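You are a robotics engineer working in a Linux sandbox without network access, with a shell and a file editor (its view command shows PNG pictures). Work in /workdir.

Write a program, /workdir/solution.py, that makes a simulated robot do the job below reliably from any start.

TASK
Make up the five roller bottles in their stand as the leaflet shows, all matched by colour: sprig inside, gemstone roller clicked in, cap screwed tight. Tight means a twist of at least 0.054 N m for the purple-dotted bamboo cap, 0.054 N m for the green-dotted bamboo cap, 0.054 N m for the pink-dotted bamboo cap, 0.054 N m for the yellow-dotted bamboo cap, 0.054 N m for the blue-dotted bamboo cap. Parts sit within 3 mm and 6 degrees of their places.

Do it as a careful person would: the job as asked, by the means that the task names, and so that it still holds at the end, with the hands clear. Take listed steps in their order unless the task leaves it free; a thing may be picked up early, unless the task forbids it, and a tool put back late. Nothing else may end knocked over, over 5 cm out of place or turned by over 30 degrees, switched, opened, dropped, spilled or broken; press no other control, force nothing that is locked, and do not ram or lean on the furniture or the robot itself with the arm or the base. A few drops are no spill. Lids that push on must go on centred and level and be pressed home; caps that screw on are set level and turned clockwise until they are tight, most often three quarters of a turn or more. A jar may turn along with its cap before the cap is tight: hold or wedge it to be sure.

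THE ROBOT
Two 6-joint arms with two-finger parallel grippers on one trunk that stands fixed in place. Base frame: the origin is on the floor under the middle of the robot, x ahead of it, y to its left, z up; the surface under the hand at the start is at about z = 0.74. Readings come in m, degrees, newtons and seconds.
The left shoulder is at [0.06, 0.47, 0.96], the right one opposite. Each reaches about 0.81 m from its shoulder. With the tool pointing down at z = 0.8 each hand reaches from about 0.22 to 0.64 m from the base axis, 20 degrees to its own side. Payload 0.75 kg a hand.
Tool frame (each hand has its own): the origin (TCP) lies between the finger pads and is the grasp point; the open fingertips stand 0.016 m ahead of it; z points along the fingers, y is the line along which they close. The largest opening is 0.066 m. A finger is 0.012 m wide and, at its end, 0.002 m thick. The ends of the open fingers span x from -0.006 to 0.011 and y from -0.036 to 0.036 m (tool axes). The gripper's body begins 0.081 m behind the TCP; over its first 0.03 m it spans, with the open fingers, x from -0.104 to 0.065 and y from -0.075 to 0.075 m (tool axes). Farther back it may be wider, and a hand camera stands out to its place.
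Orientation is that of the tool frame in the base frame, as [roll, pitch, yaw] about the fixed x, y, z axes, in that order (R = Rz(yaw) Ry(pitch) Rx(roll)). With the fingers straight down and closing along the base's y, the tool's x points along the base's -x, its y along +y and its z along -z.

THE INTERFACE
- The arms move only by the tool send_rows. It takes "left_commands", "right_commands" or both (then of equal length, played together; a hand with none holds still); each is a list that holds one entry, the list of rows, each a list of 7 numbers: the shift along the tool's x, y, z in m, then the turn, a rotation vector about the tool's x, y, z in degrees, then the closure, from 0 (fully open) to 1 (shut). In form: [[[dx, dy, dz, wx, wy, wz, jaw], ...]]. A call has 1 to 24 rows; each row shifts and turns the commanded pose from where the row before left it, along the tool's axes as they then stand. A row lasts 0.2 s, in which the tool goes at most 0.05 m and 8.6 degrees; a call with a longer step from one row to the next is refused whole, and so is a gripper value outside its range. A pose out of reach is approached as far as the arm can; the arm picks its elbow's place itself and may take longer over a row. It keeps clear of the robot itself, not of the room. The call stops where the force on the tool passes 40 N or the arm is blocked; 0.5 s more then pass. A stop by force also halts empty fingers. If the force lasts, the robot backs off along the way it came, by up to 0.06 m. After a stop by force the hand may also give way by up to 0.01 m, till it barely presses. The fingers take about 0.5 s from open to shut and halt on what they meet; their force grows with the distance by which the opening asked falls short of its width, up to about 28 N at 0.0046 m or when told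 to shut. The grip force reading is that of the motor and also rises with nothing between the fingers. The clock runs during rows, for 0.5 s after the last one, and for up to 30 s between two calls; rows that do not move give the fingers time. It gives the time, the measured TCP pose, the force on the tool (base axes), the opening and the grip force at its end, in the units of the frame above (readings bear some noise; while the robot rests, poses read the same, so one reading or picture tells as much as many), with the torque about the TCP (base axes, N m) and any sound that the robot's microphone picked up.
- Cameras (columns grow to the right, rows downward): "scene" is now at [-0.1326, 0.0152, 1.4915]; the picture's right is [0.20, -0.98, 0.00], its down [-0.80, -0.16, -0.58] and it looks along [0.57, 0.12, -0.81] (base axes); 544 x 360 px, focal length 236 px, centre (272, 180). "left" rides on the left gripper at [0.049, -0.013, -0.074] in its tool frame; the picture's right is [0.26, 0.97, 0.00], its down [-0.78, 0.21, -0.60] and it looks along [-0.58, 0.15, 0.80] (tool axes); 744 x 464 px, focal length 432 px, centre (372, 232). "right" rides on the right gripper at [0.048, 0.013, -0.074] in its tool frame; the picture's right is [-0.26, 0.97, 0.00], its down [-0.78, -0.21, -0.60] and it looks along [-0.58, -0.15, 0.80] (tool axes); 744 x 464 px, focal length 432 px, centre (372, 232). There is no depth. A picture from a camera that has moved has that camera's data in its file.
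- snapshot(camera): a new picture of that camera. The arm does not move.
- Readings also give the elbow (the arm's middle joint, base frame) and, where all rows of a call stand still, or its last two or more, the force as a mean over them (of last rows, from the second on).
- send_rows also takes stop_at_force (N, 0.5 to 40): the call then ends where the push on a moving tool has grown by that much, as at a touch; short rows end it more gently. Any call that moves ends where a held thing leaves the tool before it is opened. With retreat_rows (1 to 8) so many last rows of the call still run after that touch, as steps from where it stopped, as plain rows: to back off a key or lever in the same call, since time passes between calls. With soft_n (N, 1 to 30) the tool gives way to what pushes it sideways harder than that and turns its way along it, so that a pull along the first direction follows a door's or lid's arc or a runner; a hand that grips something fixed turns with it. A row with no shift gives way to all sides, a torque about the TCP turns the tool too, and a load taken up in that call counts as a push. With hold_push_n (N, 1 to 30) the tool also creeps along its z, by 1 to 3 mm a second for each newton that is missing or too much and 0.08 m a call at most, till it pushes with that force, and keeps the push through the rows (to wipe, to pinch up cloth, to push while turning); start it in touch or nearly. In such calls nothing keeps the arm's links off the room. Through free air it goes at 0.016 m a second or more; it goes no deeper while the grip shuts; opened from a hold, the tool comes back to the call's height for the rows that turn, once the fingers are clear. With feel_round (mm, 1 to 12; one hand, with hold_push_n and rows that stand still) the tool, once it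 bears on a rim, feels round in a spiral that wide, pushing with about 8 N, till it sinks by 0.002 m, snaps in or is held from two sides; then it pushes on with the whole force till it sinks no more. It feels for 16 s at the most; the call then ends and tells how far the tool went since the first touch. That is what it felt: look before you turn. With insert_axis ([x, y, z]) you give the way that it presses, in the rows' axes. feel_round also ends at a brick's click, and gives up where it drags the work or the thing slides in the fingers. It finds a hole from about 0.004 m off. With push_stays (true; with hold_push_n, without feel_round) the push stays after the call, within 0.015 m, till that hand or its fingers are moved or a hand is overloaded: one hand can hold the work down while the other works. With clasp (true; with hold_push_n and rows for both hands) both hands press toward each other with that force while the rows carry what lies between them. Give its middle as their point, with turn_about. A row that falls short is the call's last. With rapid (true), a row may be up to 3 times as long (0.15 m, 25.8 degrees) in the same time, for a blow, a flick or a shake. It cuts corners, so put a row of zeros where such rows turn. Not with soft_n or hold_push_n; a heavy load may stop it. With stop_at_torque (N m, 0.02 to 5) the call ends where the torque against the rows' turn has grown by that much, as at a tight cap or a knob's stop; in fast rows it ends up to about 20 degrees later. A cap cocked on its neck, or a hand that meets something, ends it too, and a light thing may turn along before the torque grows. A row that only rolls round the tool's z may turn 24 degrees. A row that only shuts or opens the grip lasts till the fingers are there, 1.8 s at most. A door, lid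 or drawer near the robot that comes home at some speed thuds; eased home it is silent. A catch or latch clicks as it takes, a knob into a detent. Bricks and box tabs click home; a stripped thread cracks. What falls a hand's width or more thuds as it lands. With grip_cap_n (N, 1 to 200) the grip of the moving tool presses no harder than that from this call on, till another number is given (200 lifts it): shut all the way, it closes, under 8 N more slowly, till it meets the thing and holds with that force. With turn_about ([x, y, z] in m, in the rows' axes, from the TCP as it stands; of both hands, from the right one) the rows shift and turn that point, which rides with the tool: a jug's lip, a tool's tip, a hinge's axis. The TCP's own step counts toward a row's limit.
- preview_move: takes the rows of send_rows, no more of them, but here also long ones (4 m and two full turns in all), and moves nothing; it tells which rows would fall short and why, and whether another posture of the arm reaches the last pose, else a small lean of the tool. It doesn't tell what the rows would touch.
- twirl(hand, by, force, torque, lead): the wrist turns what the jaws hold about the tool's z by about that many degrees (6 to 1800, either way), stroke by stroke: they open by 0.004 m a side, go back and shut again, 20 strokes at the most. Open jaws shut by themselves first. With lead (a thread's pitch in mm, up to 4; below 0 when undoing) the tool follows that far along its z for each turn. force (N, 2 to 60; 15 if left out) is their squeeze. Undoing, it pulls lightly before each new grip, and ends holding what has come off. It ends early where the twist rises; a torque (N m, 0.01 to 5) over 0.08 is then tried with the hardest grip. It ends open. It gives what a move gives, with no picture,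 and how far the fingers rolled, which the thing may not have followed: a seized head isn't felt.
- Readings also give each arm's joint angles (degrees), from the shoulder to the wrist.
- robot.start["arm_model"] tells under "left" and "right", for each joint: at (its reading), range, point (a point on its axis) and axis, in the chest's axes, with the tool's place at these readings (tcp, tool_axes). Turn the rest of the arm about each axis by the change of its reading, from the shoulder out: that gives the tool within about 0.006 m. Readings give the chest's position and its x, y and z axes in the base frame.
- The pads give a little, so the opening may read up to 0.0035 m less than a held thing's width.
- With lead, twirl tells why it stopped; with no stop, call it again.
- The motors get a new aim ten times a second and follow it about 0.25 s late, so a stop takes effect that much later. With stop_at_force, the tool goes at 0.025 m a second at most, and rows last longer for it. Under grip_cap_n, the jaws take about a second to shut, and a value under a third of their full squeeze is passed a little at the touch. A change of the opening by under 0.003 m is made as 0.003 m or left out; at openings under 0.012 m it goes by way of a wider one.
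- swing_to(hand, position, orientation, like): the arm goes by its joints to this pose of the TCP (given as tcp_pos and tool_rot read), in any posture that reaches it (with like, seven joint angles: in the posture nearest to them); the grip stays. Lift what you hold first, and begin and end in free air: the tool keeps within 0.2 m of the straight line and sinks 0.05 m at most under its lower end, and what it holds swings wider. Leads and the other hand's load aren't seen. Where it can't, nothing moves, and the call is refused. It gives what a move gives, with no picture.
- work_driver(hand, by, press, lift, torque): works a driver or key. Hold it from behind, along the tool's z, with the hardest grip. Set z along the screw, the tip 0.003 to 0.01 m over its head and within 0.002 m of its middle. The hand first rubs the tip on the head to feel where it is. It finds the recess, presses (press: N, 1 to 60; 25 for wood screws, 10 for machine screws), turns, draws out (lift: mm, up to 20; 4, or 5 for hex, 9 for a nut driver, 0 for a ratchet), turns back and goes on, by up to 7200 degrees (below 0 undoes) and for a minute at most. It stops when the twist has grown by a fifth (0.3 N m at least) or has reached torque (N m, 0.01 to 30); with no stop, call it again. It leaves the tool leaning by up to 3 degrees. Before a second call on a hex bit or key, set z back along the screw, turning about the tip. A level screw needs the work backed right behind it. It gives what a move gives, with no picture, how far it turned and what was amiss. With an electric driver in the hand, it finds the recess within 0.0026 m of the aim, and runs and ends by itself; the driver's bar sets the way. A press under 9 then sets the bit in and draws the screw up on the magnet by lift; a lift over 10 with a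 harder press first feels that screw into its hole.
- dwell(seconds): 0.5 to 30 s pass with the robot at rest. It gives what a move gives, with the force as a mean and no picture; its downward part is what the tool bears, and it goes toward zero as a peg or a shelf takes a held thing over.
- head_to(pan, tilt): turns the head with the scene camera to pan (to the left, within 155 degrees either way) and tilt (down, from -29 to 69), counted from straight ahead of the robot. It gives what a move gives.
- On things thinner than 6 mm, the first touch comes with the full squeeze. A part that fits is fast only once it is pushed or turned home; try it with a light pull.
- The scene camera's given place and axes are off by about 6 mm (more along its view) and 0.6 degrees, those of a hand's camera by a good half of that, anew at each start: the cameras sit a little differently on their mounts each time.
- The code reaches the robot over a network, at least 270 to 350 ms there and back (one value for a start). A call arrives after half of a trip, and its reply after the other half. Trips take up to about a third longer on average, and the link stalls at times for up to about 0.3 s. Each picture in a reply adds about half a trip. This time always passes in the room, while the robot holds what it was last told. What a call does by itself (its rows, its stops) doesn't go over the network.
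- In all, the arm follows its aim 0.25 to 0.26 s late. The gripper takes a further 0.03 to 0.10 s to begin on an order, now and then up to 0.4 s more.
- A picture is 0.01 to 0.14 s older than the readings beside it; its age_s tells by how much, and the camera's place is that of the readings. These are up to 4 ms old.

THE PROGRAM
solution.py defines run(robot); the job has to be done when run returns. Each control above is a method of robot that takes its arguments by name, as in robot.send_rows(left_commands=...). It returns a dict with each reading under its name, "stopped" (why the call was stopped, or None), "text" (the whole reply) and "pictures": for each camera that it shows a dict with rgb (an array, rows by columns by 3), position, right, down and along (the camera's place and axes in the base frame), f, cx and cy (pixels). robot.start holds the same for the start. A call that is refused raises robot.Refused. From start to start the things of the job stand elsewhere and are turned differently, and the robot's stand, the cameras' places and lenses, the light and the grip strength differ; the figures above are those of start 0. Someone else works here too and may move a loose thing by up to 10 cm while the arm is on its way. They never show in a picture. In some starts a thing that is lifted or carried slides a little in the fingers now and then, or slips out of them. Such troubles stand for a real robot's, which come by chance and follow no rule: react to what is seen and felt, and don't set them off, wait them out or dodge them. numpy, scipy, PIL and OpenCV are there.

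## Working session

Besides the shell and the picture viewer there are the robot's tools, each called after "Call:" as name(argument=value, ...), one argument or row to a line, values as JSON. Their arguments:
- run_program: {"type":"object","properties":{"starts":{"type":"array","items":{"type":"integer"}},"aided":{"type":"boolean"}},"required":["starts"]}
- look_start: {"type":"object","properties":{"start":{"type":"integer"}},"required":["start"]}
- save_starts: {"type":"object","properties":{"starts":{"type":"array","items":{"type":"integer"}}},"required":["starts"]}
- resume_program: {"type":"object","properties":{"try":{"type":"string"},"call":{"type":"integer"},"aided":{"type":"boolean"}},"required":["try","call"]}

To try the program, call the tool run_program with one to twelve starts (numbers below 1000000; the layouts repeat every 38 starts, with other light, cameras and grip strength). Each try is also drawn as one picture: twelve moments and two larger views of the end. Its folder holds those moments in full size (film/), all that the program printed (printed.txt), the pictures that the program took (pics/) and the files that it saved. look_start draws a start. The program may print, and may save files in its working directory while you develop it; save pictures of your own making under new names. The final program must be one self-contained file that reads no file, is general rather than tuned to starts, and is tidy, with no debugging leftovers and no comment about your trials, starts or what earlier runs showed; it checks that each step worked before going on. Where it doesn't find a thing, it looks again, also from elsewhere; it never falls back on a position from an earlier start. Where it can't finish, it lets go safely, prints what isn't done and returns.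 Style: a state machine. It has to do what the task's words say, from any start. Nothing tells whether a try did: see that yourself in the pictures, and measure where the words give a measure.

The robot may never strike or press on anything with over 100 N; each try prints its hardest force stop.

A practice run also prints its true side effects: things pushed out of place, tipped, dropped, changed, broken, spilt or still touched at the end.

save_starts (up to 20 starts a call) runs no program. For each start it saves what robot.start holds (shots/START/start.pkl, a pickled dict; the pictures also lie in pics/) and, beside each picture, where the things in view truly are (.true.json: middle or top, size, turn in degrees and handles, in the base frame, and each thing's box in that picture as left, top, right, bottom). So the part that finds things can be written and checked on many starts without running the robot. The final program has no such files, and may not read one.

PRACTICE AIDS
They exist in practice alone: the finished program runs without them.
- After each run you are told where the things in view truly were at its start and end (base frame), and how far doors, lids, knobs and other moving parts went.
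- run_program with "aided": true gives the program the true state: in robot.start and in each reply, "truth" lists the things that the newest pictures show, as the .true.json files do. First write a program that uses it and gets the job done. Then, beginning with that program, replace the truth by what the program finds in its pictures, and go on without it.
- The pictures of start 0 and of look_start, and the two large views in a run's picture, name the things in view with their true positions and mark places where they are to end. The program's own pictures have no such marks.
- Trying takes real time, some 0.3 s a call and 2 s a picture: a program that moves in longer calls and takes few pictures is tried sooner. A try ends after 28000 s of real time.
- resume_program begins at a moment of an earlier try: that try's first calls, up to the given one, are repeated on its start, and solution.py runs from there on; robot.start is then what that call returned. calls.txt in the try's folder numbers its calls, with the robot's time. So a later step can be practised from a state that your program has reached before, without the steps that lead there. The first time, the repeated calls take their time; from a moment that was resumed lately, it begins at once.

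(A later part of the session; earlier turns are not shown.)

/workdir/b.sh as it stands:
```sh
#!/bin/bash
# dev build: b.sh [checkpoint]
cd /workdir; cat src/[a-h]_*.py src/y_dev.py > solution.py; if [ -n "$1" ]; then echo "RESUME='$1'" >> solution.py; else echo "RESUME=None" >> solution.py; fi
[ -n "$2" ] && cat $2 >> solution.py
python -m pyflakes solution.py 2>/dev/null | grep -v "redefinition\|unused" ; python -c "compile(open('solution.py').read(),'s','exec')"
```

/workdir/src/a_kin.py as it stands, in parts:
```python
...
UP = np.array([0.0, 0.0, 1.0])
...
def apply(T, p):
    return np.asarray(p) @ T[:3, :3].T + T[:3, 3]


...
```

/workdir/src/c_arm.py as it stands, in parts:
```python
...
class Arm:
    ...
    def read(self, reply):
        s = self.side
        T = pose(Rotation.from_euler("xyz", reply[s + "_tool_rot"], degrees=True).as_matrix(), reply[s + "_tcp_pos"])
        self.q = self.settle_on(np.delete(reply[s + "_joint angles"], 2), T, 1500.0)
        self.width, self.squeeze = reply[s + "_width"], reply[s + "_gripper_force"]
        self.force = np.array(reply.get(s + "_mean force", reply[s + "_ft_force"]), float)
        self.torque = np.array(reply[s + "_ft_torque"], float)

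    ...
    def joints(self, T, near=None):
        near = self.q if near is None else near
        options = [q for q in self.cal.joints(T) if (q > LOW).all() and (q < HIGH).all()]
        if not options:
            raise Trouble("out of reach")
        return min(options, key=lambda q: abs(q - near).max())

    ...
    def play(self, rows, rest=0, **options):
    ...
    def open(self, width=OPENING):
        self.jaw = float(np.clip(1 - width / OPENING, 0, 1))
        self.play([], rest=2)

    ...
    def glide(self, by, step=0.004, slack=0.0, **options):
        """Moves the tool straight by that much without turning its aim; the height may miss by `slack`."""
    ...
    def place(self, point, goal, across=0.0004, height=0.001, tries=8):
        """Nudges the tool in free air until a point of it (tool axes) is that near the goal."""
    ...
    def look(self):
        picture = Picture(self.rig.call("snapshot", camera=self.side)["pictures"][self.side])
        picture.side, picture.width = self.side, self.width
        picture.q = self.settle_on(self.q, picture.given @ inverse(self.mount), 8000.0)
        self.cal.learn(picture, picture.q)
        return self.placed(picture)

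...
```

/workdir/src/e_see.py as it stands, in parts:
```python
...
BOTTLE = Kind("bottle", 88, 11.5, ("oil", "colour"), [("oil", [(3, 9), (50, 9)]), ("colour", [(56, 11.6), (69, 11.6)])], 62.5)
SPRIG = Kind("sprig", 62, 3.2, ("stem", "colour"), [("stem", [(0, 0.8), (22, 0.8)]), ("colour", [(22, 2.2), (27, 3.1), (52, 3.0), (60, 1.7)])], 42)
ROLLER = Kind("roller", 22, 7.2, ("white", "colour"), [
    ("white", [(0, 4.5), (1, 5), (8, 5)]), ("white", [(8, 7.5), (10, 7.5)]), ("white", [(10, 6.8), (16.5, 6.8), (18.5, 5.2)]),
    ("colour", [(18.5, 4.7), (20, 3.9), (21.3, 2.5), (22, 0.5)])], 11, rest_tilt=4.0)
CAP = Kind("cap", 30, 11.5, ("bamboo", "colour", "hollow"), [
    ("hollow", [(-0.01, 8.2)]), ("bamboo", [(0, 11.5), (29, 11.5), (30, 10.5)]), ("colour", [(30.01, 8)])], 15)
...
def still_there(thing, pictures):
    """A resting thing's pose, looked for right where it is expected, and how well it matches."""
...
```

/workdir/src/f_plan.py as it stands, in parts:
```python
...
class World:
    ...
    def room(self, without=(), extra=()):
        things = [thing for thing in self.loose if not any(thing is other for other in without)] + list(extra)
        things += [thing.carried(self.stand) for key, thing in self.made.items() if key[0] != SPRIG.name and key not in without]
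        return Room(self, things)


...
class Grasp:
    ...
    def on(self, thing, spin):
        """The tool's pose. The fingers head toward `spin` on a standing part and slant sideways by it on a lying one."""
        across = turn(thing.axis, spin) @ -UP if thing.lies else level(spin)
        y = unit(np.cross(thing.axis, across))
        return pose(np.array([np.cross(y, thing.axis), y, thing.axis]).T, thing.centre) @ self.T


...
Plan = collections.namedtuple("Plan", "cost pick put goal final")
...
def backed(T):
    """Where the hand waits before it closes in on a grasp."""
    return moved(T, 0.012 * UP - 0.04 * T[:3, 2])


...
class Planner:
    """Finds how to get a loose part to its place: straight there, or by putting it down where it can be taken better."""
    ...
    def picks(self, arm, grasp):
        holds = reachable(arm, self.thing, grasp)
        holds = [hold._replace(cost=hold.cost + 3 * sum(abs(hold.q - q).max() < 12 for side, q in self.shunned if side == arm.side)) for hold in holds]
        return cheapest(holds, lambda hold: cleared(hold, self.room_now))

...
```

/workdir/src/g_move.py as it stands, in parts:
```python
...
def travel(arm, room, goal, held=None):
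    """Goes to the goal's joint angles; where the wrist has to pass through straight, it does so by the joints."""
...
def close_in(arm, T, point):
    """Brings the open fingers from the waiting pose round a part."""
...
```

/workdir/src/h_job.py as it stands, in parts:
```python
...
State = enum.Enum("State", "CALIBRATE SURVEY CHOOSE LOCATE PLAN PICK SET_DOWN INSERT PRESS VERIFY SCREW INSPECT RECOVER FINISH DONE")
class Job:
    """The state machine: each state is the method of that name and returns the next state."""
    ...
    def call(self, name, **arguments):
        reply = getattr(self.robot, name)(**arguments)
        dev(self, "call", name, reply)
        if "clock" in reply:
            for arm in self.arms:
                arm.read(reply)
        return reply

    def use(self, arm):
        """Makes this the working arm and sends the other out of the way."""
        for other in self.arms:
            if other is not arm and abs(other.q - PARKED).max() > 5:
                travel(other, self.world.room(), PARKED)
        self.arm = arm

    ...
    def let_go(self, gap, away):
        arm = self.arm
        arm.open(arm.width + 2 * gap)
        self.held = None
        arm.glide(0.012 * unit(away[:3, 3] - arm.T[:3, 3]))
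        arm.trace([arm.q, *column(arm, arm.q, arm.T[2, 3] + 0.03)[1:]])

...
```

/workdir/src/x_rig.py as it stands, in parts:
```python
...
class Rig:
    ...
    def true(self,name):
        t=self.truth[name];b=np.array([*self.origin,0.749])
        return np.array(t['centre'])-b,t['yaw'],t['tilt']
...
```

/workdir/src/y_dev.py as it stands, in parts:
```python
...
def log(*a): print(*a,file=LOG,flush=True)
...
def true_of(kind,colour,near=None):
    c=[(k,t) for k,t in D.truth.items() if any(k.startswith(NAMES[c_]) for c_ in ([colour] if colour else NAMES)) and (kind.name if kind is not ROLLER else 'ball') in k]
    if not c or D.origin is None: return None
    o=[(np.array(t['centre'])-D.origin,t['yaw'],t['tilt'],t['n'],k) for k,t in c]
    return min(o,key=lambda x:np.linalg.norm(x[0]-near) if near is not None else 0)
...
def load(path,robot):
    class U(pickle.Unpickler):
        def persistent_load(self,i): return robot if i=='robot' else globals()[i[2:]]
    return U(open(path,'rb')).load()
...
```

```bash
cd /workdir; sed 's/  */ /g' runs/032_start0/log.txt | cut -c1-420
```

```text
start ok [52.5 18.9 71.4 0.1 90.6 52.2] -> [ 52. 10. 100. 0. 35. 0.] got [52.2 11.7 99.9 0. 35.5 0. ] z [-54.7 -54.6 214.7] 3.7
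 to+ ok [52.2 11.7 99.9 0. 35.5 0. ] -> [ 52. 10. 100. 0. 14. 0.] got [ 52.2 11.6 100.1 -0.2 14.8 0.2] z [-23.0 -14.4 263.0] 5.2
 flip14 ok [ 52.2 11.6 100.1 -0.2 14.8 0.2] -> [ 52. 10. 100. 0. -14. 0.] got [ 52. 11.6 100.2 0.5 -13.4 -0.5] z [1.8 13.0 352.5] 6.8
 back14 ok [ 52. 11.6 100.2 0.5 -13.4 -0.5] -> [ 52. 10. 100. 0. 14. 0.] got [ 51.9 11.5 100.3 1.1 13.9 -1.2] z [-20.6 -14.7 265.2] 8.4
 to+ ok [ 51.9 11.5 100.3 1.1 13.9 -1.2] -> [ 52. 10. 100. 0. 25. 0.] got [ 51.9 11.5 100.3 -0. 24.6 -0.1] z [-34.8 -34.6 237.3] 9.7
 flip25 ok [ 51.9 11.5 100.3 -0. 24.6 -0.1] -> [ 52. 10. 100. 0. -25. 0.] got [ 51.8 11.4 100.3 -0.5 -24.1 0.1] z [2.8 14.1 390.2] 11.7
 back25 ok [ 51.8 11.4 100.3 -0.5 -24.1 0.1] -> [ 52. 10. 100. 0. 25. 0.] got [ 51.9 11.4 100.3 0.8 24.7 -0.9] z [-36.1 -34.1 237.6] 13.7
 to+ ok [ 51.9 11.4 100.3 0.8 24.7 -0.9] -> [ 52. 10. 100. 0. 40. 0.] got [ 51.8 11.4 100.4 0. 39.6 -0.2] z [-61.0 -68.1 206.9] 15.1
 flip40 ok [ 51.8 11.4 100.4 0. 39.6 -0.2] -> [ 52. 10. 100. 0. -40. 0.] got [ 51.9 11.3 100.4 -0.4 -39.5 0.4] z [-3.6 6.6 443.3] 17.7
 back40 ok [ 51.9 11.3 100.4 -0.4 -39.5 0.4] -> [ 52. 10. 100. 0. 40. 0.] got [ 51.8 11.3 100.4 -0.1 39.8 0.2] z [-61.3 -68.8 207.1] 20.4
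 to+ ok [ 51.8 11.3 100.4 -0.1 39.8 0.2] -> [ 52. 10. 100. 0. 30. 0.] got [ 51.9 11.2 100.4 0.1 30.2 -0.2] z [-44.7 -46.6 225.7] 21.7
 R rows [ 51.9 11.2 100.4 0.1 30.2 -0.2] -> [ 52. 10. 100. 0. -30. 0.] got [ 52. 9.8 100.1 -0.2 -29.5 0.1]
 R rows [ 52. 9.8 100.1 -0.2 -29.5 0.1] -> [ 52. 10. 100. 0. 30. 0.] got [52. 10.3 99.7 0.1 29.2 0.2]
start ok [52. 10.3 99.7 0.1 29.2 0.2] -> [ 52. 10. 100. -50. 35. 45.] got [ 52. 10.3 100.2 -49.9 34.8 45.1] z [24.2 -97.7 263.7] 29.6
 to+ ok [ 52. 10.3 100.2 -49.9 34.8 45.1] -> [ 52. 10. 100. -50. 14. 45.] got [ 52. 10.4 100.2 -50.5 14.2 45.4] z [11.6 -33.8 292.0] 31.1
 flip14 ok [ 52. 10.4 100.2 -50.5 14.2 45.4] -> [ 52. 10. 100. -50. -14. 45.] got [ 52. 10.4 100.3 -50.4 -13.4 44.9] z [-32.9 28.3 348.2] 32.7
 back14 ok [ 52. 10.4 100.3 -50.4 -13.4 44.9] -> [ 52. 10. 100. -50. 14. 45.] got [ 52. 10.4 100.3 -48.9 13.8 43.7] z [10.4 -33.1 291.2] 34.3
 to+ ok [ 52. 10.4 100.3 -48.9 13.8 43.7] -> [ 52. 10. 100. -50. 25. 45.] got [ 52. 10.4 100.3 -50.4 24.9 45.4] z [20.9 -66.5 274.7] 35.7
 flip25 ok [ 52. 10.4 100.3 -50.4 24.9 45.4] -> [ 52. 10. 100. -50. -25. 45.] got [ 52. 10.4 100.4 -50.8 -24.5 45.5] z [-57.5 42.9 373.2] 37.7
 back25 ok [ 52. 10.4 100.4 -50.8 -24.5 45.5] -> [ 52. 10. 100. -50. 25. 45.] got [ 52. 10.5 100.4 -49.9 25.2 44.8] z [20.4 -67.1 272.9] 39.7
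 to+ ok [ 52. 10.5 100.4 -49.9 25.2 44.8] -> [ 52. 10. 100. -50. 40. 45.] got [ 52. 10.5 100.3 -49.6 39.7 44.8] z [24.4 -114.8 256.7] 41.0
 flip40 ok [ 52. 10.5 100.3 -49.6 39.7 44.8] -> [ 52. 10. 100. -50. -40. 45.] got [ 52. 10.5 100.3 -50.6 -39.4 45.3] z [-93.1 51.6 408.6] 43.7
 back40 ok [ 52. 10.5 100.3 -50.6 -39.4 45.3] -> [ 52. 10. 100. -50. 40. 45.] got [ 52. 10.5 100.4 -49.7 39.8 44.7] z [24.1 -115.4 255.9] 46.3
 to+ ok [ 52. 10.5 100.4 -49.7 39.8 44.7] -> [ 52. 10. 100. -50. 30. 45.] got [ 52. 10.5 100.4 -49.7 30.4 44.7] z [22.8 -83.6 265.5] 47.6
 R rows [ 52. 10.5 100.4 -49.7 30.4 44.7] -> [ 52. 10. 100. -50. -30. 45.] got [ 52. 10.2 99.4 -50.8 -29.4 45.7]
 R rows [ 52. 10.2 99.4 -50.8 -29.4 45.7] -> [ 52. 10. 100. -50. 30. 45.] got [ 51.8 9.8 100.6 -49.8 29.1 45.1]
start ok [ 51.8 9.8 100.6 -49.8 29.1 45.1] -> [ 52. 10. 100. -90. 35. 0.] got [ 51.9 10.2 100.7 -89.5 34.7 0.1] z [61.2 -96.6 329.6] 55.3
 to+ ok [ 51.9 10.2 100.7 -89.5 34.7 0.1] -> [ 52. 10. 100. -90. 14. 0.] got [ 52. 10.4 100.6 -89.9 14.4 -0. ] z [26.9 -33.7 318.7] 56.7
 flip14 ok [ 52. 10.4 100.6 -89.9 14.4 -0. ] -> [ 52. 10. 100. -90. -14. 0.] got [ 52.1 10.4 100.6 -90.4 -13.5 0.3] z [-48.9 26.3 318.2] 58.3
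 back14 ok [ 52.1 10.4 100.6 -90.4 -13.5 0.3] -> [ 52. 10. 100. -90. 14. 0.] got [ 52.1 10.4 100.6 -90.5 13.7 0.7] z [25.2 -31.3 318.8] 59.9
 to+ ok [ 52.1 10.4 100.6 -90.5 13.7 0.7] -> [ 52. 10. 100. -90. 25. 0.] got [ 52. 10.4 100.6 -89.8 25. -0.3] z [47.2 -63.9 322.8] 61.1
 flip25 ok [ 52. 10.4 100.6 -89.8 25. -0.3] -> [ 52. 10. 100. -90. -25. 0.] got [ 52. 10.4 100.6 -89.7 -24.4 -0.7] z [-83.7 39.1 322.9] 63.1
 back25 ok [ 52. 10.4 100.6 -89.7 -24.4 -0.7] -> [ 52. 10. 100. -90. 25. 0.] got [ 52. 10.4 100.6 -90.4 24.6 0.2] z [46.9 -62.7 323.2] 65.2
 to+ ok [ 52. 10.4 100.6 -90.4 24.6 0.2] -> [ 52. 10. 100. -90. 40. 0.] got [ 52. 10.5 100.5 -89.6 39.6 -0.4] z [65.7 -110.6 331.9] 66.5
 flip40 ok [ 52. 10.5 100.5 -89.6 39.6 -0.4] -> [ 52. 10. 100. -90. -40. 0.] got [ 52. 10.5 100.5 -90. -39.4 -0.5] z [-134.5 46.4 332.4] 69.1
 back40 ok [ 52. 10.5 100.5 -90. -39.4 -0.5] -> [ 52. 10. 100. -90. 40. 0.] got [ 52. 10.5 100.5 -89.5 39.6 -0.2] z [65.4 -110.6 331.5] 71.7
 to+ ok [ 52. 10.5 100.5 -89.5 39.6 -0.2] -> [ 52. 10. 100. -90. 30. 0.] got [ 52. 10.5 100.5 -90.3 30.5 0.4] z [55.9 -80.4 326.2] 73.0
 R rows [ 52. 10.5 100.5 -90.3 30.5 0.4] -> [ 52. 10. 100. -90. -30. 0.] got [ 52. 9.8 100.2 -89.4 -29.8 -1.2]
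 R rows [ 52. 9.8 100.2 -89.4 -29.8 -1.2] -> [ 52. 10. 100. -90. 30. 0.] got [ 52. 9.8 99.8 -88.4 29.4 -1.4]
start ok [ 52. 9.8 99.8 -88.4 29.4 -1.4] -> [ 52. 10. 100. -125. 35. 57.] got [ 52. 10.3 100. -124.5 34.7 56.6] z [59.6 -63.1 394.8] 80.6
 to+ ok [ 52. 10.3 100. -124.5 34.7 56.6] -> [ 52. 10. 100. -125. 14. 57.] got [ 52. 10.4 100.1 -124.1 14.2 55.9] z [26.7 -19.1 348.1] 82.1
 flip14 ok [ 52. 10.4 100.1 -124.1 14.2 55.9] -> [ 52. 10. 100. -125. -14. 57.] got [ 52. 10.4 100.3 -124.4 -13.7 56.4] z [-47.7 14.8 295.7] 83.8
 back14 ok [ 52. 10.4 100.3 -124.4 -13.7 56.4] -> [ 52. 10. 100. -125. 14. 57.] got [ 52. 10.4 100.4 -124. 13.6 55.6] z [25.2 -18.6 344.4] 85.3
 to+ ok [ 52. 10.4 100.4 -124. 13.6 55.6] -> [ 52. 10. 100. -125. 25. 57.] got [ 52. 10.4 100.4 -124.6 24.5 56.5] z [45.7 -40.1 368.2] 86.6
 flip25 ok [ 52. 10.4 100.4 -124.6 24.5 56.5] -> [ 52. 10. 100. -125. -25. 57.] got [ 52. 10.4 100.5 -125. -24.5 56.9] z [-82.5 17.2 279.2] 88.7
 back25 ok [ 52. 10.4 100.5 -125. -24.5 56.9] -> [ 52. 10. 100. -125. 25. 57.] got [ 52. 10.5 100.5 -125.4 24.5 57.2] z [45.2 -39.3 368.0] 90.8
 to+ ok [ 52. 10.5 100.5 -125.4 24.5 57.2] -> [ 52. 10. 100. -125. 40. 57.] got [ 52. 10.5 100.5 -124.9 39.5 56.8] z [63.7 -75.3 400.8] 92.1
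 flip40 ok [ 52. 10.5 100.5 -124.9 39.5 56.8] -> [ 52. 10. 100. -125. -40. 57.] got [ 52. 10.5 100.5 -125.3 -39.7 57. ] z [-133.0 11.4 264.0] 94.7
 back40 ok [ 52. 10.5 100.5 -125.3 -39.7 57. ] -> [ 52. 10. 100. -125. 40. 57.] got [ 52. 10.5 100.5 -124.2 39.6 56.3] z [64.5 -76.5 399.3] 97.4
 to+ ok [ 52. 10.5 100.5 -124.2 39.6 56.3] -> [ 52. 10. 100. -125. 30. 57.] got [ 52. 10.5 100.4 -125.1 30.1 57. ] z [53.9 -52.0 380.1] 98.6
 R rows [ 52. 10.5 100.4 -125.1 30.1 57. ] -> [ 52. 10. 100. -125. -30. 57.] got [ 51.9 9.7 100.3 -124.3 -29.9 56. ]
 R rows [ 51.9 9.7 100.3 -124.3 -29.9 56. ] -> [ 52. 10. 100. -125. 30. 57.] got [ 51.9 10.1 100. -124.1 29.7 56.1]
```

```bash
cd /workdir; cat t35.py; python t35.py 031; grep -ih "sprig" shots/0/pics/000_left.true.json | head -3; python - <<'EOF'
import json,glob
seen={}
for f in glob.glob('/workdir/shots/*/pics/*.true.json'):
    d=json.load(open(f))
    L=d if isinstance(d,list) else d.get('things',d)
    for t in L:
        if 'sprig' in t['name']: seen.setdefault(t['name'],set()).add(tuple(t['size']))
print(seen)
EOF
```

```text
import re,sys,glob,numpy as np
for f in sorted(glob.glob(f'runs/{sys.argv[1]}_*/log.txt')):
    cur='';out=[]
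    for l in open(f):
        m=re.match(r'\d+ ([A-Z_]+) (.*) t=',l)
        if m: cur=m[2]
        m=re.search(r"plan \('.*?', '(\S+)",l)
        if m: pl=m[1]
        m=re.search(r'(\d+) +grip w (\S+) f (\S+)',l)
        if m and 'sprig' in cur: out.append('%s:%s %s w%s f%s'%(m[1],cur[:2],pl[1:3],m[2],m[3]))
    print(f[5:-8],' | '.join(out))
031_start0 296:pi 25 w5.0 f7.1 | 334:gr 25 w5.6 f6.6 | 370:ye 35 w4.5 f6.5 | 416:pu 25 w5.6 f6.6 | 458:bl 35 w5.2 f6.2
031_start10 360:ye 35 w5.3 f6.3 | 409:pi 25 w5.3 f6.7 | 450:bl 45 w5.7 f6.1 | 501:gr 25 w6.1 f4.3 | 543:pu 25 w6.1 f6.5
031_start2 445:ye 25 w5.6 f5.8 | 488:pi 25 w5.4 f6.5 | 539:bl 25 w5.6 f6.1 | 585:gr 25 w5.8 f6.3 | 632:pu 25 w5.8 f5.7
031_start3 422:gr 25 w5.7 f7.1 | 465:pu 25 w5.7 f7.3 | 517:pi 45 w5.3 f7.0 | 561:ye 55 w5.1 f6.8 | 603:bl 35 w5.3 f7.2
031_start4 299:bl 25 w5.2 f7.5 | 342:ye 25 w4.7 f6.6 | 383:ye 25 w5.2 f4.5 | 423:pi 25 w4.4 f7.4 | 462:gr 25 w5.7 f6.7 | 502:pu 25 w5.7 f6.9
031_start5 308:ye 35 w4.4 f7.0 | 354:pi 25 w2.8 f7.6 | 399:bl 45 w4.2 f7.4 | 437:bl 65 w3.2 f7.1 | 489:bl 65 w2.8 f7.5 | 530:gr 25 w5.6 f7.5 | 570:pu 25 w5.6 f7.5
031_start6 315:pi 25 w5.1 f6.9 | 354:gr 25 w5.5 f7.7 | 400:ye 35 w4.3 f7.3 | 454:bl 35 w4.7 f7.1 | 556:pu 25 w5.5 f7.9
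031_start7 291:bl 25 w6.1 f3.1 | 334:ye 25 w5.5 f5.5 | 372:pi 25 w5.5 f6.4 | 415:gr 25 w5.8 f5.8 | 461:pu 25 w5.8 f6.1
031_start8 
031_start9 345:bl 25 w4.9 f7.2 | 389:ye 25 w5.3 f6.7 | 432:pi 25 w4.9 f7.0 | 473:pi 25 w4.9 f7.8 | 522:gr 25 w5.6 f7.4 | 567:pu 25 w5.9 f6.7
{"time_s": 0.0, "things": [{"name": "lavender roller bottle", "centre": [0.364, 0.353, 0.784], "size": [0.023, 0.023, 0.088], "yaw": 82.0, "tilt": 0, "foot_top_z": [0.74, 0.828], "box": [521, 30, 599, 97]}, {"name": "rosemary roller bottle", "centre": [0.614, 0.228, 0.784], "size": [0.023, 0.023, 0.088], "yaw": 82.0, "tilt": 0, "foot_top_z": [0.74, 0.828], "box": [300, 254, 329, 333]}, {"name": "heather roller bottle", "centre": [0.529, 0.145, 0.793], "size": [0.023, 0.023, 0.088], "yaw": 61.0, "tilt": 0, "foot_top_z": [0.749, 0.837], "box": [203, 172, 254, 252]}, {"name": "goldenrod roller bottle", "centre": [0.408, 0.192, 0.793], "size": [0.023, 0.023, 0.088], "yaw": 128.0, "tilt": 0, "foot_top_z": [0.749, 0.837], "box": [288, 41, 332, 112]}, {"name": "goldenrod sprig", "centre": [0.35, 0.265, 0.78], "size": [0.007, 0.007, 0.062], "yaw": -90.0, "tilt": 0, "foot_top_z": [0.749, 0.811], "box": [435, 0, 453, 20]}, {"name": "cornflower roller bottle", "centre": [0.561, 0.19, 0.793], "size": [0.023, 0.023, 0.088], "yaw": 174.0, "tilt": 0, "foot_top_z": [0.749, 0.837], "box": [261, 211, 299, 293]}, {"name": "amethyst roller ball", "centre": [0.594, -0.289, 0.747], "size": [0.015, 0.015, 0.022], "yaw": -38.0, "tilt": 94, "foot_top_z": [0.737, 0.757]}, {"name": "purple-dotted bamboo cap", "centre": [0.482, -0.181, 0.761], "size": [0.023, 0.023, 0.03], "yaw": -63.0, "tilt": 90, "foot_top_z": [0.746, 0.776]}, {"name": "green-dotted bamboo cap", "centre": [0.492, -0.277, 0.761], "size": [0.023, 0.023, 0.03], "yaw":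 45.0, "tilt": 90, "foot_top_z": [0.747, 0.775]}, {"name": "pink-dotted bamboo cap", "centre": [0.408, -0.273, 0.761], "size": [0.023, 0.023, 0.03], "yaw": -25.0, "tilt": 90, "foot_top_z": [0.747, 0.774]}, {"name": "yellow-dotted bamboo cap", "centre": [0.547, -0.211, 0.761], "size": [0.023, 0.023, 0.03], "yaw": 98.0, "tilt": 90, "foot_top_z": [0.745, 0.777]}, {"name": "blue-dotted bamboo cap", "centre": [0.39, -0.175, 0.761], "size": [0.023, 0.023, 0.03], "yaw": -153.0, "tilt": 90, "foot_top_z": [0.749, 0.773]}, {"name": "roller bottle stand", "centre": [0.465, -0.015, 0.763], "size": [0.244, 0.064, 0.028], "yaw": -90.0, "tilt": 0, "foot_top_z": [0.749, 0.777], "box": [0, 19, 196, 123]}, {"name": "blue work board", "centre": [0.425, -0.015, 0.753], "size": [0.64, 0.28, 0.027], "yaw": -90.0, "tilt": 0, "foot_top_z": [0.74, 0.767], "box": [0, 0, 492, 243]}, {"name": "candle cup", "centre": [0.53, 0.445, 0.766], "size": [0.03, 0.03, 0.034], "yaw": -90.0, "tilt": 0, "foot_top_z": [0.749, 0.783]}, {"name": "candle cup", "centre": [0.61, 0.445, 0.766], "size": [0.03, 0.03, 0.034], "yaw": -90.0, "tilt": 0, "foot_top_z": [0.749, 0.783], "box": [501, 289, 522, 329]}]}
{'lavender sprig': {(0.007, 0.007, 0.062)}, 'rosemary sprig': {(0.007, 0.007, 0.062)}, 'heather sprig': {(0.007, 0.007, 0.062)}, 'goldenrod sprig': {(0.007, 0.007, 0.062)}, 'cornflower sprig': {(0.007, 0.007, 0.062)}}
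```

```bash
cd /workdir; cat > src/x21.py <<'EOF'
ORDER=(SPRIG,)
def _plan(self):
    P=Planner(self.world,self.arms,self.thing);h=sorted((p._replace(cost=p.cost+g.cost) for a in self.arms for g in P.fitting for p in P.picks(a,g)),key=lambda h:h.cost)
    self.way=Plan(0,h[0],h[0],self.thing,False);return State.PICK
def _pick(self):
    pick, thing = self.way.pick, self.thing
    arm, grasp = pick.arm, pick.grasp
    self.use(arm);arm.open(pick.opening)
    travel(arm, self.world.room(), arm.joints(backed(pick.T), pick.q))
    seen,match=still_there(thing,[arm.look(),self.picture])
    if match>0.3: thing.centre=seen.centre
    close_in(arm, grasp.on(thing, pick.spin), grasp.point)
    out=[]
    for c in (1,1,2,2,3):
        t0=self.call('dwell',seconds=0.5)['clock'];arm.jaw=1.0;r=arm.play([],rest=3,grip_cap_n=c);a=(arm.width*1000,arm.squeeze,r['clock']-t0);arm.play([],rest=5)
        out.append('c%d w%.1f f%.1f t%.1f > w%.1f f%.1f'%(c,*a,arm.width*1000,arm.squeeze));arm.open(pick.opening)
    log('RES',thing.colour,' | '.join(out))
    self.let_go(0,backed(arm.T));self.given_up.add(thing.colour)
    return State.CHOOSE
Job.plan,Job.pick=_plan,_pick
_s=Job.survey
def _survey(self):
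    global ORDER
    ORDER=(BOTTLE,SPRIG,ROLLER,CAP);r=_s(self);ORDER=(SPRIG,);return r
Job.survey=_survey
EOF
./b.sh "" src/x21.py
```

```text
(no output)
```

Call:
run_program(
  starts=[5,6,7],
  aided=true,
)

```text
start 5: the program ran to its end; ended at 455 s after 240 calls; force stops 0; side effects: rb sprig2 broken; picture: runs/033_start5/film.png
truly, at the start (base frame, m): lavender roller bottle middle [0.528, 0.321, 0.793], turned -93.0 degrees; lavender sprig middle [0.4, 0.279, 0.78], turned -90.0 degrees; rosemary roller bottle middle [0.611, 0.305, 0.793], turned -12.0 degrees; rosemary sprig middle [0.4, 0.171, 0.78], turned -90.0 degrees; heather roller bottle middle [0.608, 0.176, 0.793], turned 22.0 degrees; heather sprig middle [0.4, 0.243, 0.78], turned -90.0 degrees; goldenrod roller bottle middle [0.465, 0.199, 0.793], turned -110.0 degrees; goldenrod sprig middle [0.4, 0.315, 0.78], turned -90.0 degrees; cornflower roller bottle middle [0.611, 0.228, 0.793], turned -162.0 degrees; cornflower sprig middle [0.4, 0.207, 0.78], turned -90.0 degrees; amethyst roller ball middle [0.447, -0.184, 0.756], turned 169.0 degrees; purple-dotted bamboo cap middle [0.612, -0.123, 0.76], turned -113.0 degrees; jade roller ball middle [0.405, -0.325, 0.747], turned -70.0 degrees; green-dotted bamboo cap middle [0.585, -0.231, 0.761], turned -56.0 degrees; rose quartz roller ball middle [0.529, 0.188, 0.756], turned 77.0 degrees; pink-dotted bamboo cap middle [0.455, -0.232, 0.761], turned 95.0 degrees
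truly, at the end (base frame, m): lavender roller bottle middle [0.528, 0.321, 0.793], turned -93.0 degrees; lavender sprig middle [0.401, 0.278, 0.78], turned -90.0 degrees; rosemary roller bottle middle [0.611, 0.305, 0.793], turned -13.0 degrees; heather roller bottle middle [0.608, 0.176, 0.793], turned 22.0 degrees; goldenrod roller bottle middle [0.465, 0.199, 0.793], turned -110.0 degrees; goldenrod sprig middle [0.399, 0.314, 0.78], turned -92.0 degrees; cornflower roller bottle middle [0.611, 0.228, 0.793], turned -162.0 degrees; purple-dotted bamboo cap middle [0.612, -0.123, 0.76], turned -108.0 degrees; green-dotted bamboo cap middle [0.585, -0.231, 0.761], turned -56.0 degrees; pink-dotted bamboo cap middle [0.455, -0.232, 0.761], turned 95.0 degrees; citrine roller ball middle [0.528, -0.303, 0.747], turned -136.0 degrees; yellow-dotted bamboo cap middle [0.57, -0.185, 0.764], turned -90.0 degrees; blue-dotted bamboo cap middle [0.452, -0.1, 0.761], turned 137.0 degrees; candle cup middle [0.58, 0.495, 0.766], turned -90.0 degrees; cream candle middle [0.57, 0.648, 0.799], turned -90.0 degrees; drip dish middle [0.58, 0.57, 0.756], turned -90.0 degrees
Not done, purple: sprig not in place
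Not done, green: sprig not in place
Not done, pink: sprig not in place
Not done, yellow: sprig not in place
Not done, blue: sprig not in place

start 6: the program ran to its end; ended at 705 s after 338 calls; force stops 0; side effects: rb sprig2 broken; picture: runs/033_start6/film.png
truly, at the start (base frame, m): lavender roller bottle middle [0.385, 0.274, 0.793], turned -144.0 degrees; lavender sprig middle [0.35, 0.229, 0.78], turned -90.0 degrees; rosemary roller bottle middle [0.496, 0.287, 0.793], turned 131.0 degrees; rosemary sprig middle [0.35, 0.121, 0.78], turned -90.0 degrees; heather roller bottle middle [0.546, 0.135, 0.793], turned -1.0 degrees; heather sprig middle [0.35, 0.193, 0.78], turned -90.0 degrees; goldenrod roller bottle middle [0.455, 0.156, 0.793], turned 101.0 degrees; goldenrod sprig middle [0.35, 0.265, 0.78], turned -90.0 degrees; cornflower roller bottle middle [0.52, 0.205, 0.793], turned -66.0 degrees; cornflower sprig middle [0.35, 0.157, 0.78], turned -90.0 degrees; amethyst roller ball middle [0.344, 0.081, 0.756], turned -124.0 degrees; purple-dotted bamboo cap middle [0.522, -0.19, 0.76], turned -13.0 degrees; jade roller ball middle [0.473, -0.323, 0.756], turned 149.0 degrees; green-dotted bamboo cap middle [0.604, -0.361, 0.752], turned 159.0 degrees; rose quartz roller ball middle [0.409, -0.038, 0.756], turned -162.0 degrees; pink-dotted bamboo cap middle [0.419, -0.288, 0.761], turned -33.0 degrees
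truly, at the end (base frame, m): lavender roller bottle middle [0.385, 0.275, 0.793], turned -144.0 degrees; lavender sprig middle [0.35, 0.231, 0.78], turned -37.0 degrees; rosemary roller bottle middle [0.496, 0.288, 0.793], turned 131.0 degrees; rosemary sprig middle [0.352, 0.123, 0.78], turned -102.0 degrees; heather roller bottle middle [0.546, 0.136, 0.793], turned -1.0 degrees; heather sprig middle [0.349, 0.197, 0.78], turned -99.0 degrees; goldenrod roller bottle middle [0.455, 0.157, 0.793], turned 101.0 degrees; goldenrod sprig middle [0.35, 0.268, 0.78], turned -87.0 degrees; cornflower roller bottle middle [0.52, 0.206, 0.793], turned -66.0 degrees; cornflower sprig middle [0.352, 0.159, 0.78], turned -97.0 degrees; amethyst roller ball middle [0.344, 0.082, 0.756], turned -120.0 degrees; purple-dotted bamboo cap middle [0.522, -0.19, 0.761], turned -14.0 degrees; green-dotted bamboo cap middle [0.604, -0.361, 0.752], turned 159.0 degrees; rose quartz roller ball middle [0.41, -0.037, 0.756], turned -160.0 degrees; pink-dotted bamboo cap middle [0.419, -0.287, 0.761], turned -34.0 degrees; yellow-dotted bamboo cap middle [0.54, -0.279, 0.761], turned 174.0 degrees
pick (green sprig): stopped in row 2 (left hand): the held thing left the tool; the commanded pose is now the measured one
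Not done, purple: sprig not in place
Not done, green: sprig not in place
Not done, pink: sprig not in place
Not done, yellow: sprig not in place
Not done, blue: sprig not in place

start 7: the program ran to its end; ended at 491 s after 253 calls; force stops 0; side effects: none; picture: runs/033_start7/film.png
truly, at the start (base frame, m): lavender roller bottle middle [0.483, 0.424, 0.793], turned 63.0 degrees; lavender sprig middle [0.4, 0.379, 0.78], turned -90.0 degrees; rosemary roller bottle middle [0.535, 0.407, 0.793], turned 84.0 degrees; rosemary sprig middle [0.4, 0.271, 0.78], turned -90.0 degrees; heather roller bottle middle [0.575, 0.231, 0.793], turned -2.0 degrees; heather sprig middle [0.4, 0.343, 0.78], turned -90.0 degrees; goldenrod roller bottle middle [0.461, 0.339, 0.793], turned -35.0 degrees; goldenrod sprig middle [0.4, 0.415, 0.78], turned -90.0 degrees; cornflower roller bottle middle [0.57, 0.355, 0.793], turned -66.0 degrees; cornflower sprig middle [0.4, 0.307, 0.78], turned -90.0 degrees; purple-dotted bamboo cap middle [0.552, -0.046, 0.76], turned -3.0 degrees; green-dotted bamboo cap middle [0.549, -0.121, 0.761], turned 98.0 degrees; pink-dotted bamboo cap middle [0.495, -0.115, 0.764], turned -90.0 degrees; citrine roller ball middle [0.629, -0.197, 0.747], turned 46.0 degrees; yellow-dotted bamboo cap middle [0.593, -0.095, 0.761], turned 153.0 degrees; blue-dotted bamboo cap middle [0.451, -0.05, 0.761], turned -129.0 degrees
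truly, at the end (base frame, m): lavender roller bottle middle [0.481, 0.425, 0.793], turned 63.0 degrees; lavender sprig middle [0.397, 0.379, 0.78], turned -87.0 degrees; rosemary roller bottle middle [0.533, 0.408, 0.793], turned 84.0 degrees; heather roller bottle middle [0.574, 0.232, 0.793], turned -2.0 degrees; heather sprig middle [0.398, 0.345, 0.78], turned -89.0 degrees; goldenrod roller bottle middle [0.459, 0.34, 0.793], turned -35.0 degrees; cornflower roller bottle middle [0.568, 0.356, 0.793], turned -66.0 degrees; cornflower sprig middle [0.397, 0.307, 0.78], turned -80.0 degrees; purple-dotted bamboo cap middle [0.552, -0.045, 0.761], turned -3.0 degrees; green-dotted bamboo cap middle [0.548, -0.121, 0.761], turned 98.0 degrees; rose quartz roller ball middle [0.335, 0.134, 0.756], turned -81.0 degrees; pink-dotted bamboo cap middle [0.495, -0.114, 0.764], turned -90.0 degrees; citrine roller ball middle [0.629, -0.197, 0.747], turned 46.0 degrees; yellow-dotted bamboo cap middle [0.593, -0.094, 0.761], turned 153.0 degrees; blue-dotted bamboo cap middle [0.45, -0.049, 0.761], turned -129.0 degrees; candle cup middle [0.58, 0.595, 0.766], turned -90.0 degrees
Not done, purple: sprig not in place
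Not done, green: sprig not in place
Not done, pink: sprig not in place
Not done, yellow: sprig not in place
Not done, blue: sprig not in place
```

```bash
cd /workdir; grep -h "RES\|TROUBLE\|END" runs/033_start*/log.txt | cut -c1-250
```

```text
RES yellow c1 w5.6 f3.2 t2.0 > w5.8 f4.0 | c1 w5.2 f4.1 t2.5 > w5.2 f3.4 | c2 w4.2 f11.1 t2.0 > w4.2 f10.9 | c2 w4.2 f11.1 t2.0 > w4.2 f12.2 | c3 w4.0 f11.5 t2.1 > w4.0 f11.5
RES pink c1 w3.2 f4.2 t2.6 > w3.6 f3.7 | c1 w2.6 f3.5 t2.6 > w2.8 f3.5 | c2 w2.8 f4.0 t2.6 > w2.8 f3.5 | c2 w2.8 f4.4 t2.5 > w2.8 f3.6 | c3 w2.0 f10.6 t2.0 > w2.0 f10.8
RES blue c1 w6.4 f1.2 t1.8 > w6.4 f1.5 | c1 w5.0 f3.9 t2.6 > w5.0 f3.2 | c2 w4.0 f11.8 t2.0 > w4.0 f12.2 | c2 w4.8 f4.4 t2.6 > w4.8 f3.6 | c3 w5.0 f4.0 t2.0 > w5.0 f4.1
RES green c1 w6.0 f3.7 t2.0 > w6.0 f3.5 | c1 w6.0 f4.2 t2.6 > w6.0 f3.4 | c2 w4.0 f32.7 t1.8 > w5.8 f5.0 | c2 w5.6 f5.2 t2.6 > w5.8 f4.3 | c3 w5.6 f5.3 t1.8 > w5.6 f4.9
RES purple c1 w6.6 f1.3 t1.8 > w6.8 f2.1 | c1 w6.2 f3.9 t2.5 > w6.2 f3.5 | c2 w6.2 f4.1 t2.5 > w6.2 f4.0 | c2 w6.0 f3.9 t2.1 > w6.2 f4.0 | c3 w6.0 f4.4 t2.6 > w6.0 f4.1
END 240 t=397
RES pink c1 w2.7 f32.6 t1.9 > w4.3 f3.8 | c1 w3.9 f3.6 t2.7 > w3.9 f3.6 | c2 w3.9 f4.4 t2.6 > w3.9 f4.2 | c2 w3.1 f11.1 t2.0 > w3.1 f11.4 | c3 w3.5 f5.2 t2.7 > w3.5 f5.3
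125  TROUBLE stopped in row 2 (left hand): the held thing left the tool; the commanded pose is now the measured one | w 0.0 [-85.2 131.3 60.1] [  44.4   41.7   79.8   18.3   75.4 -136.9]
RES yellow c1 w6.2 f1.9 t1.9 > w6.2 f1.3 | c1 w5.9 f3.5 t2.5 > w5.9 f3.7 | c2 w5.1 f4.7 t2.6 > w5.1 f4.3 | c2 w5.1 f4.2 t2.5 > w5.1 f4.5 | c3 w4.7 f5.4 t2.5 > w4.7 f6.2
RES blue c1 w6.6 f1.7 t1.9 > w6.2 f1.2 | c1 w5.5 f3.4 t2.1 > w5.9 f3.8 | c2 w5.1 f4.3 t2.6 > w5.1 f4.9 | c2 w5.1 f3.9 t2.5 > w5.1 f4.1 | c3 w5.1 f5.4 t2.1 > w5.1 f4.8
RES green c1 w6.2 f3.4 t2.5 > w6.2 f3.7 | c1 w6.2 f3.8 t2.6 > w6.2 f3.6 | c2 w5.9 f4.1 t2.1 > w5.9 f4.7 | c2 w5.9 f3.2 t2.2 > w5.9 f4.2 | c3 w5.9 f4.7 t2.4 > w5.9 f5.7
RES purple c1 w6.6 f1.9 t1.9 > w6.6 f1.7 | c1 w6.2 f4.1 t2.6 > w6.2 f3.4 | c2 w5.9 f4.3 t2.6 > w5.9 f4.2 | c2 w5.9 f4.7 t2.6 > w5.9 f4.4 | c3 w5.9 f4.4 t2.1 > w5.9 f3.5
END 338 t=548
RES blue c1 w6.1 f3.6 t2.6 > w6.1 f2.9 | c1 w5.8 f2.7 t2.5 > w5.8 f2.9 | c2 w5.8 f4.1 t2.1 > w5.8 f3.6 | c2 w5.5 f3.6 t2.3 > w5.8 f3.9 | c3 w5.5 f3.1 t2.6 > w5.8 f3.2
RES yellow c1 w6.7 f1.5 t1.8 > w6.7 f1.9 | c1 w6.1 f3.2 t2.6 > w6.1 f3.3 | c2 w5.8 f3.9 t2.5 > w5.8 f2.9 | c2 w4.9 f3.8 t2.6 > w4.9 f4.1 | c3 w4.9 f4.4 t2.1 > w4.9 f5.1
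RES pink c1 w6.1 f3.3 t2.7 > w6.1 f2.7 | c1 w6.1 f2.9 t2.6 > w6.1 f3.2 | c2 w5.8 f3.9 t2.1 > w5.8 f4.2 | c2 w6.1 f3.4 t2.6 > w6.1 f3.5 | c3 w5.8 f4.7 t2.1 > w5.8 f4.5
RES green c1 w6.7 f1.2 t1.9 > w6.7 f1.7 | c1 w6.1 f2.6 t2.5 > w6.1 f2.8 | c2 w6.1 f3.2 t2.6 > w6.1 f3.6 | c2 w5.8 f2.6 t2.0 > w6.1 f3.7 | c3 w5.8 f4.7 t2.6 > w5.8 f4.9
RES purple c1 w6.4 f2.2 t2.5 > w6.4 f3.0 | c1 w6.1 f2.9 t2.0 > w6.1 f3.0 | c2 w6.4 f3.9 t2.6 > w6.4 f3.7 | c2 w6.4 f3.5 t2.5 > w6.4 f3.4 | c3 w6.1 f4.5 t2.6 > w6.1 f4.4
END 253 t=424
```

```bash
cd /workdir; python - <<'EOF'
s=open('src/x21.py').read()
a=s.index("    for c in (1,1,2,2,3):");b=s.index("    log('RES'")
s=s[:a]+'''    for c,w in ((2,5.4),(2,5.0),(200,5.0),(2,5.0)):
        arm.jaw=1-w/66;r=arm.play([],rest=3,grip_cap_n=c);a=(arm.width*1000,arm.squeeze);t=''
        if len(out)<2:
            arm.glide(0.009*UP);self.call('snapshot',camera=arm.side);t=' z%.0f w%.1f f%.1f'%(true_of(SPRIG,thing.colour)[0][2]*1000-31,arm.width*1000,arm.squeeze);arm.place(grasp.point,apply(grasp.on(thing,pick.spin),grasp.point),0.001,0.001,2)
        out.append('c%d/%.1f w%.1f f%.1f'%(c,w,*a)+t);arm.open(pick.opening)
'''+s[b:]
s=s.replace("    self.let_go(0,backed(arm.T));","    self.let_go(0,backed(arm.T));arm.jaw=1-5/66;arm.play([],rest=3,grip_cap_n=2);log('RES empty w%.1f f%.1f'%(arm.width*1000,arm.squeeze));")
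open('src/x22.py','w').write(s)
EOF
./b.sh "" src/x22.py
```

```text
(no output)
```

Call:
run_program(
  starts=[5,6],
  aided=true,
)

```text
start 5: the program ran to its end; ended at 1006 s after 605 calls; force stops 0; side effects: rb sprig2 broken; rb sprig3 broken; rb sprig4 broken; picture: runs/034_start5/film.png
truly, at the start (base frame, m): lavender roller bottle middle [0.528, 0.321, 0.793], turned -93.0 degrees; lavender sprig middle [0.4, 0.279, 0.78], turned -90.0 degrees; rosemary roller bottle middle [0.611, 0.305, 0.793], turned -12.0 degrees; rosemary sprig middle [0.4, 0.171, 0.78], turned -90.0 degrees; heather roller bottle middle [0.608, 0.176, 0.793], turned 22.0 degrees; heather sprig middle [0.4, 0.243, 0.78], turned -90.0 degrees; goldenrod roller bottle middle [0.465, 0.199, 0.793], turned -110.0 degrees; goldenrod sprig middle [0.4, 0.315, 0.78], turned -90.0 degrees; cornflower roller bottle middle [0.611, 0.228, 0.793], turned -162.0 degrees; cornflower sprig middle [0.4, 0.207, 0.78], turned -90.0 degrees; amethyst roller ball middle [0.447, -0.184, 0.756], turned 169.0 degrees; purple-dotted bamboo cap middle [0.612, -0.123, 0.76], turned -113.0 degrees; jade roller ball middle [0.405, -0.325, 0.747], turned -70.0 degrees; green-dotted bamboo cap middle [0.585, -0.231, 0.761], turned -56.0 degrees; rose quartz roller ball middle [0.529, 0.188, 0.756], turned 77.0 degrees; pink-dotted bamboo cap middle [0.455, -0.232, 0.761], turned 95.0 degrees
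truly, at the end (base frame, m): lavender roller bottle middle [0.528, 0.321, 0.793], turned -93.0 degrees; lavender sprig middle [0.403, 0.277, 0.78], turned -113.0 degrees; rosemary roller bottle middle [0.611, 0.305, 0.793], turned -13.0 degrees; heather roller bottle middle [0.608, 0.176, 0.793], turned 22.0 degrees; heather sprig middle [0.399, 0.245, 0.78], turned -72.0 degrees; goldenrod roller bottle middle [0.466, 0.199, 0.793], turned -109.0 degrees; goldenrod sprig middle [0.401, 0.313, 0.78], turned -108.0 degrees; cornflower roller bottle middle [0.611, 0.228, 0.793], turned -163.0 degrees; purple-dotted bamboo cap middle [0.612, -0.123, 0.76], turned -108.0 degrees; green-dotted bamboo cap middle [0.585, -0.231, 0.761], turned -57.0 degrees; pink-dotted bamboo cap middle [0.455, -0.232, 0.761], turned 96.0 degrees; citrine roller ball middle [0.528, -0.303, 0.747], turned -136.0 degrees; yellow-dotted bamboo cap middle [0.57, -0.185, 0.764], turned -90.0 degrees; blue-dotted bamboo cap middle [0.452, -0.1, 0.761], turned 137.0 degrees; candle cup middle [0.58, 0.495, 0.766], turned -90.0 degrees; cream candle middle [0.57, 0.648, 0.799], turned -90.0 degrees
pped in row 1 (left hand): the held thing left the tool; the commanded pose is now the measured one
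pick (blue sprig): stopped in row 3 (left hand): the held thing left the tool; the commanded pose is now the measured one
pick (green sprig): stopped in row 2 (left hand): the held thing left the tool; the commanded pose is now the measured one
pick (purple sprig): stopped in row 3 (left hand): the held thing left the tool; the commanded pose is now the measured one
pick (pink sprig): stopped in row 2 (left hand): the held thing left the tool; the commanded pose is now the measured one
pick (green sprig): stopped in row 1 (left hand): the held thing left the tool; the commanded pose is now the measured one
pick (purple sprig): stopped in row 3 (left hand): the held thing left the tool; the commanded pose is now the measured one
pick (green sprig): stopped in row 3 (left hand): the held thing left the tool; the commanded pose is now the measured one
pick (purple sprig): stopped in row 2 (left hand): the held thing left the tool; the commanded pose is now the measured one
pick (green sprig): stopped in row 3 (left hand): the held thing left the tool; the commanded pose is now the measured one
pick (purple sprig): stopped in row 3 (left hand): the held thing left the tool; the commanded pose is now the measured one
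pick (green sprig): stopped in row 3 (left hand): the held thing left the tool; the commanded pose is now the measured one
pick (purple sprig): stopped in row 3 (left hand): the held thing left the tool; the commanded pose is now the measured one
pick (green sprig): stopped in row 3 (left hand): the held thing left the tool; the commanded pose is now the measured one
pick (purple sprig): stopped in row 3 (left hand): the held thing left the tool; the commanded pose is now the measured one
pick (green sprig): stopped in row 3 (left hand): the held thing left the tool; the commanded pose is now the measured one
pick (purple sprig): stopped in row 1 (left hand): the held thing left the tool; the commanded pose is now the measured one
pick (green sprig): stopped in row 3 (left hand): the held thing left the tool; the commanded pose is now the measured one
pick (purple sprig): stopped in row 3 (left hand): the held thing left the tool; the commanded pose is now the measured one
Not done, purple: sprig not in place
Not done, green: sprig not in place
Not done, pink: sprig not in place
Not done, yellow: sprig not in place
Not done, blue: sprig not in place

start 6: the program ran to its end; ended at 1057 s after 601 calls; force stops 0; side effects: rb sprig2 broken; rb sprig3 broken; rb sprig4 broken; picture: runs/034_start6/film.png
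truly, at the start (base frame, m): lavender roller bottle middle [0.385, 0.274, 0.793], turned -144.0 degrees; lavender sprig middle [0.35, 0.229, 0.78], turned -90.0 degrees; rosemary roller bottle middle [0.496, 0.287, 0.793], turned 131.0 degrees; rosemary sprig middle [0.35, 0.121, 0.78], turned -90.0 degrees; heather roller bottle middle [0.546, 0.135, 0.793], turned -1.0 degrees; heather sprig middle [0.35, 0.193, 0.78], turned -90.0 degrees; goldenrod roller bottle middle [0.455, 0.156, 0.793], turned 101.0 degrees; goldenrod sprig middle [0.35, 0.265, 0.78], turned -90.0 degrees; cornflower roller bottle middle [0.52, 0.205, 0.793], turned -66.0 degrees; cornflower sprig middle [0.35, 0.157, 0.78], turned -90.0 degrees; amethyst roller ball middle [0.344, 0.081, 0.756], turned -124.0 degrees; purple-dotted bamboo cap middle [0.522, -0.19, 0.76], turned -13.0 degrees; jade roller ball middle [0.473, -0.323, 0.756], turned 149.0 degrees; green-dotted bamboo cap middle [0.604, -0.361, 0.752], turned 159.0 degrees; rose quartz roller ball middle [0.409, -0.038, 0.756], turned -162.0 degrees; pink-dotted bamboo cap middle [0.419, -0.288, 0.761], turned -33.0 degrees
truly, at the end (base frame, m): lavender roller bottle middle [0.384, 0.275, 0.793], turned -142.0 degrees; lavender sprig middle [0.35, 0.229, 0.78], turned -79.0 degrees; rosemary roller bottle middle [0.491, 0.29, 0.793], turned 132.0 degrees; rosemary sprig middle [0.35, 0.123, 0.78], turned -57.0 degrees; heather roller bottle middle [0.543, 0.138, 0.793], turned 1.0 degrees; heather sprig middle [0.347, 0.195, 0.78], turned -108.0 degrees; goldenrod roller bottle middle [0.452, 0.158, 0.793], turned 102.0 degrees; goldenrod sprig middle [0.346, 0.268, 0.78], turned -94.0 degrees; cornflower roller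 bottle middle [0.517, 0.207, 0.793], turned -64.0 degrees; cornflower sprig middle [0.348, 0.16, 0.78], turned -106.0 degrees; amethyst roller ball middle [0.344, 0.081, 0.756], turned -122.0 degrees; purple-dotted bamboo cap middle [0.522, -0.189, 0.761], turned -14.0 degrees; green-dotted bamboo cap middle [0.604, -0.361, 0.752], turned 159.0 degrees; rose quartz roller ball middle [0.409, -0.038, 0.756], turned -164.0 degrees; pink-dotted bamboo cap middle [0.419, -0.287, 0.761], turned -34.0 degrees; yellow-dotted bamboo cap middle [0.54, -0.278, 0.761], turned 174.0 degrees
pick (green sprig): stopped in row 3 (left hand): the held thing left the tool; the commanded pose is now the measured one
pick (yellow sprig): stopped in row 1 (left hand): the held thing left the tool; the commanded pose is now the measured one
pick (purple sprig): stopped in row 3 (left hand): the held thing left the tool; the commanded pose is now the measured one
pick (green sprig): stopped in row 3 (left hand): the held thing left the tool; the commanded pose is now the measured one
pick (purple sprig): stopped in row 3 (left hand): the held thing left the tool; the commanded pose is now the measured one
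pick (green sprig): stopped in row 3 (left hand): the held thing left the tool; the commanded pose is now the measured one
pick (purple sprig): stopped in row 3 (left hand): the held thing left the tool; the commanded pose is now the measured one
pick (green sprig): stopped in row 3 (left hand): the held thing left the tool; the commanded pose is now the measured one
pick (purple sprig): stopped in row 3 (left hand): the held thing left the tool; the commanded pose is now the measured one
pick (green sprig): stopped in row 3 (left hand): the held thing left the tool; the commanded pose is now the measured one
pick (purple sprig): stopped in row 2 (left hand): the held thing left the tool; the commanded pose is now the measured one
pick (green sprig): stopped in row 3 (left hand): the held thing left the tool; the commanded pose is now the measured one
pick (purple sprig): stopped in row 3 (left hand): the held thing left the tool; the commanded pose is now the measured one
pick (green sprig): stopped in row 3 (left hand): the held thing left the tool; the commanded pose is now the measured one
pick (purple sprig): stopped in row 3 (left hand): the held thing left the tool; the commanded pose is now the measured one
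pick (green sprig): stopped in row 3 (left hand): the held thing left the tool; the commanded pose is now the measured one
pick (purple sprig): stopped in row 3 (left hand): the held thing left the tool; the commanded pose is now the measured one
Not done, purple: sprig not in place
Not done, green: sprig not in place
Not done, pink: sprig not in place
Not done, yellow: sprig not in place
Not done, blue: sprig not in place
```

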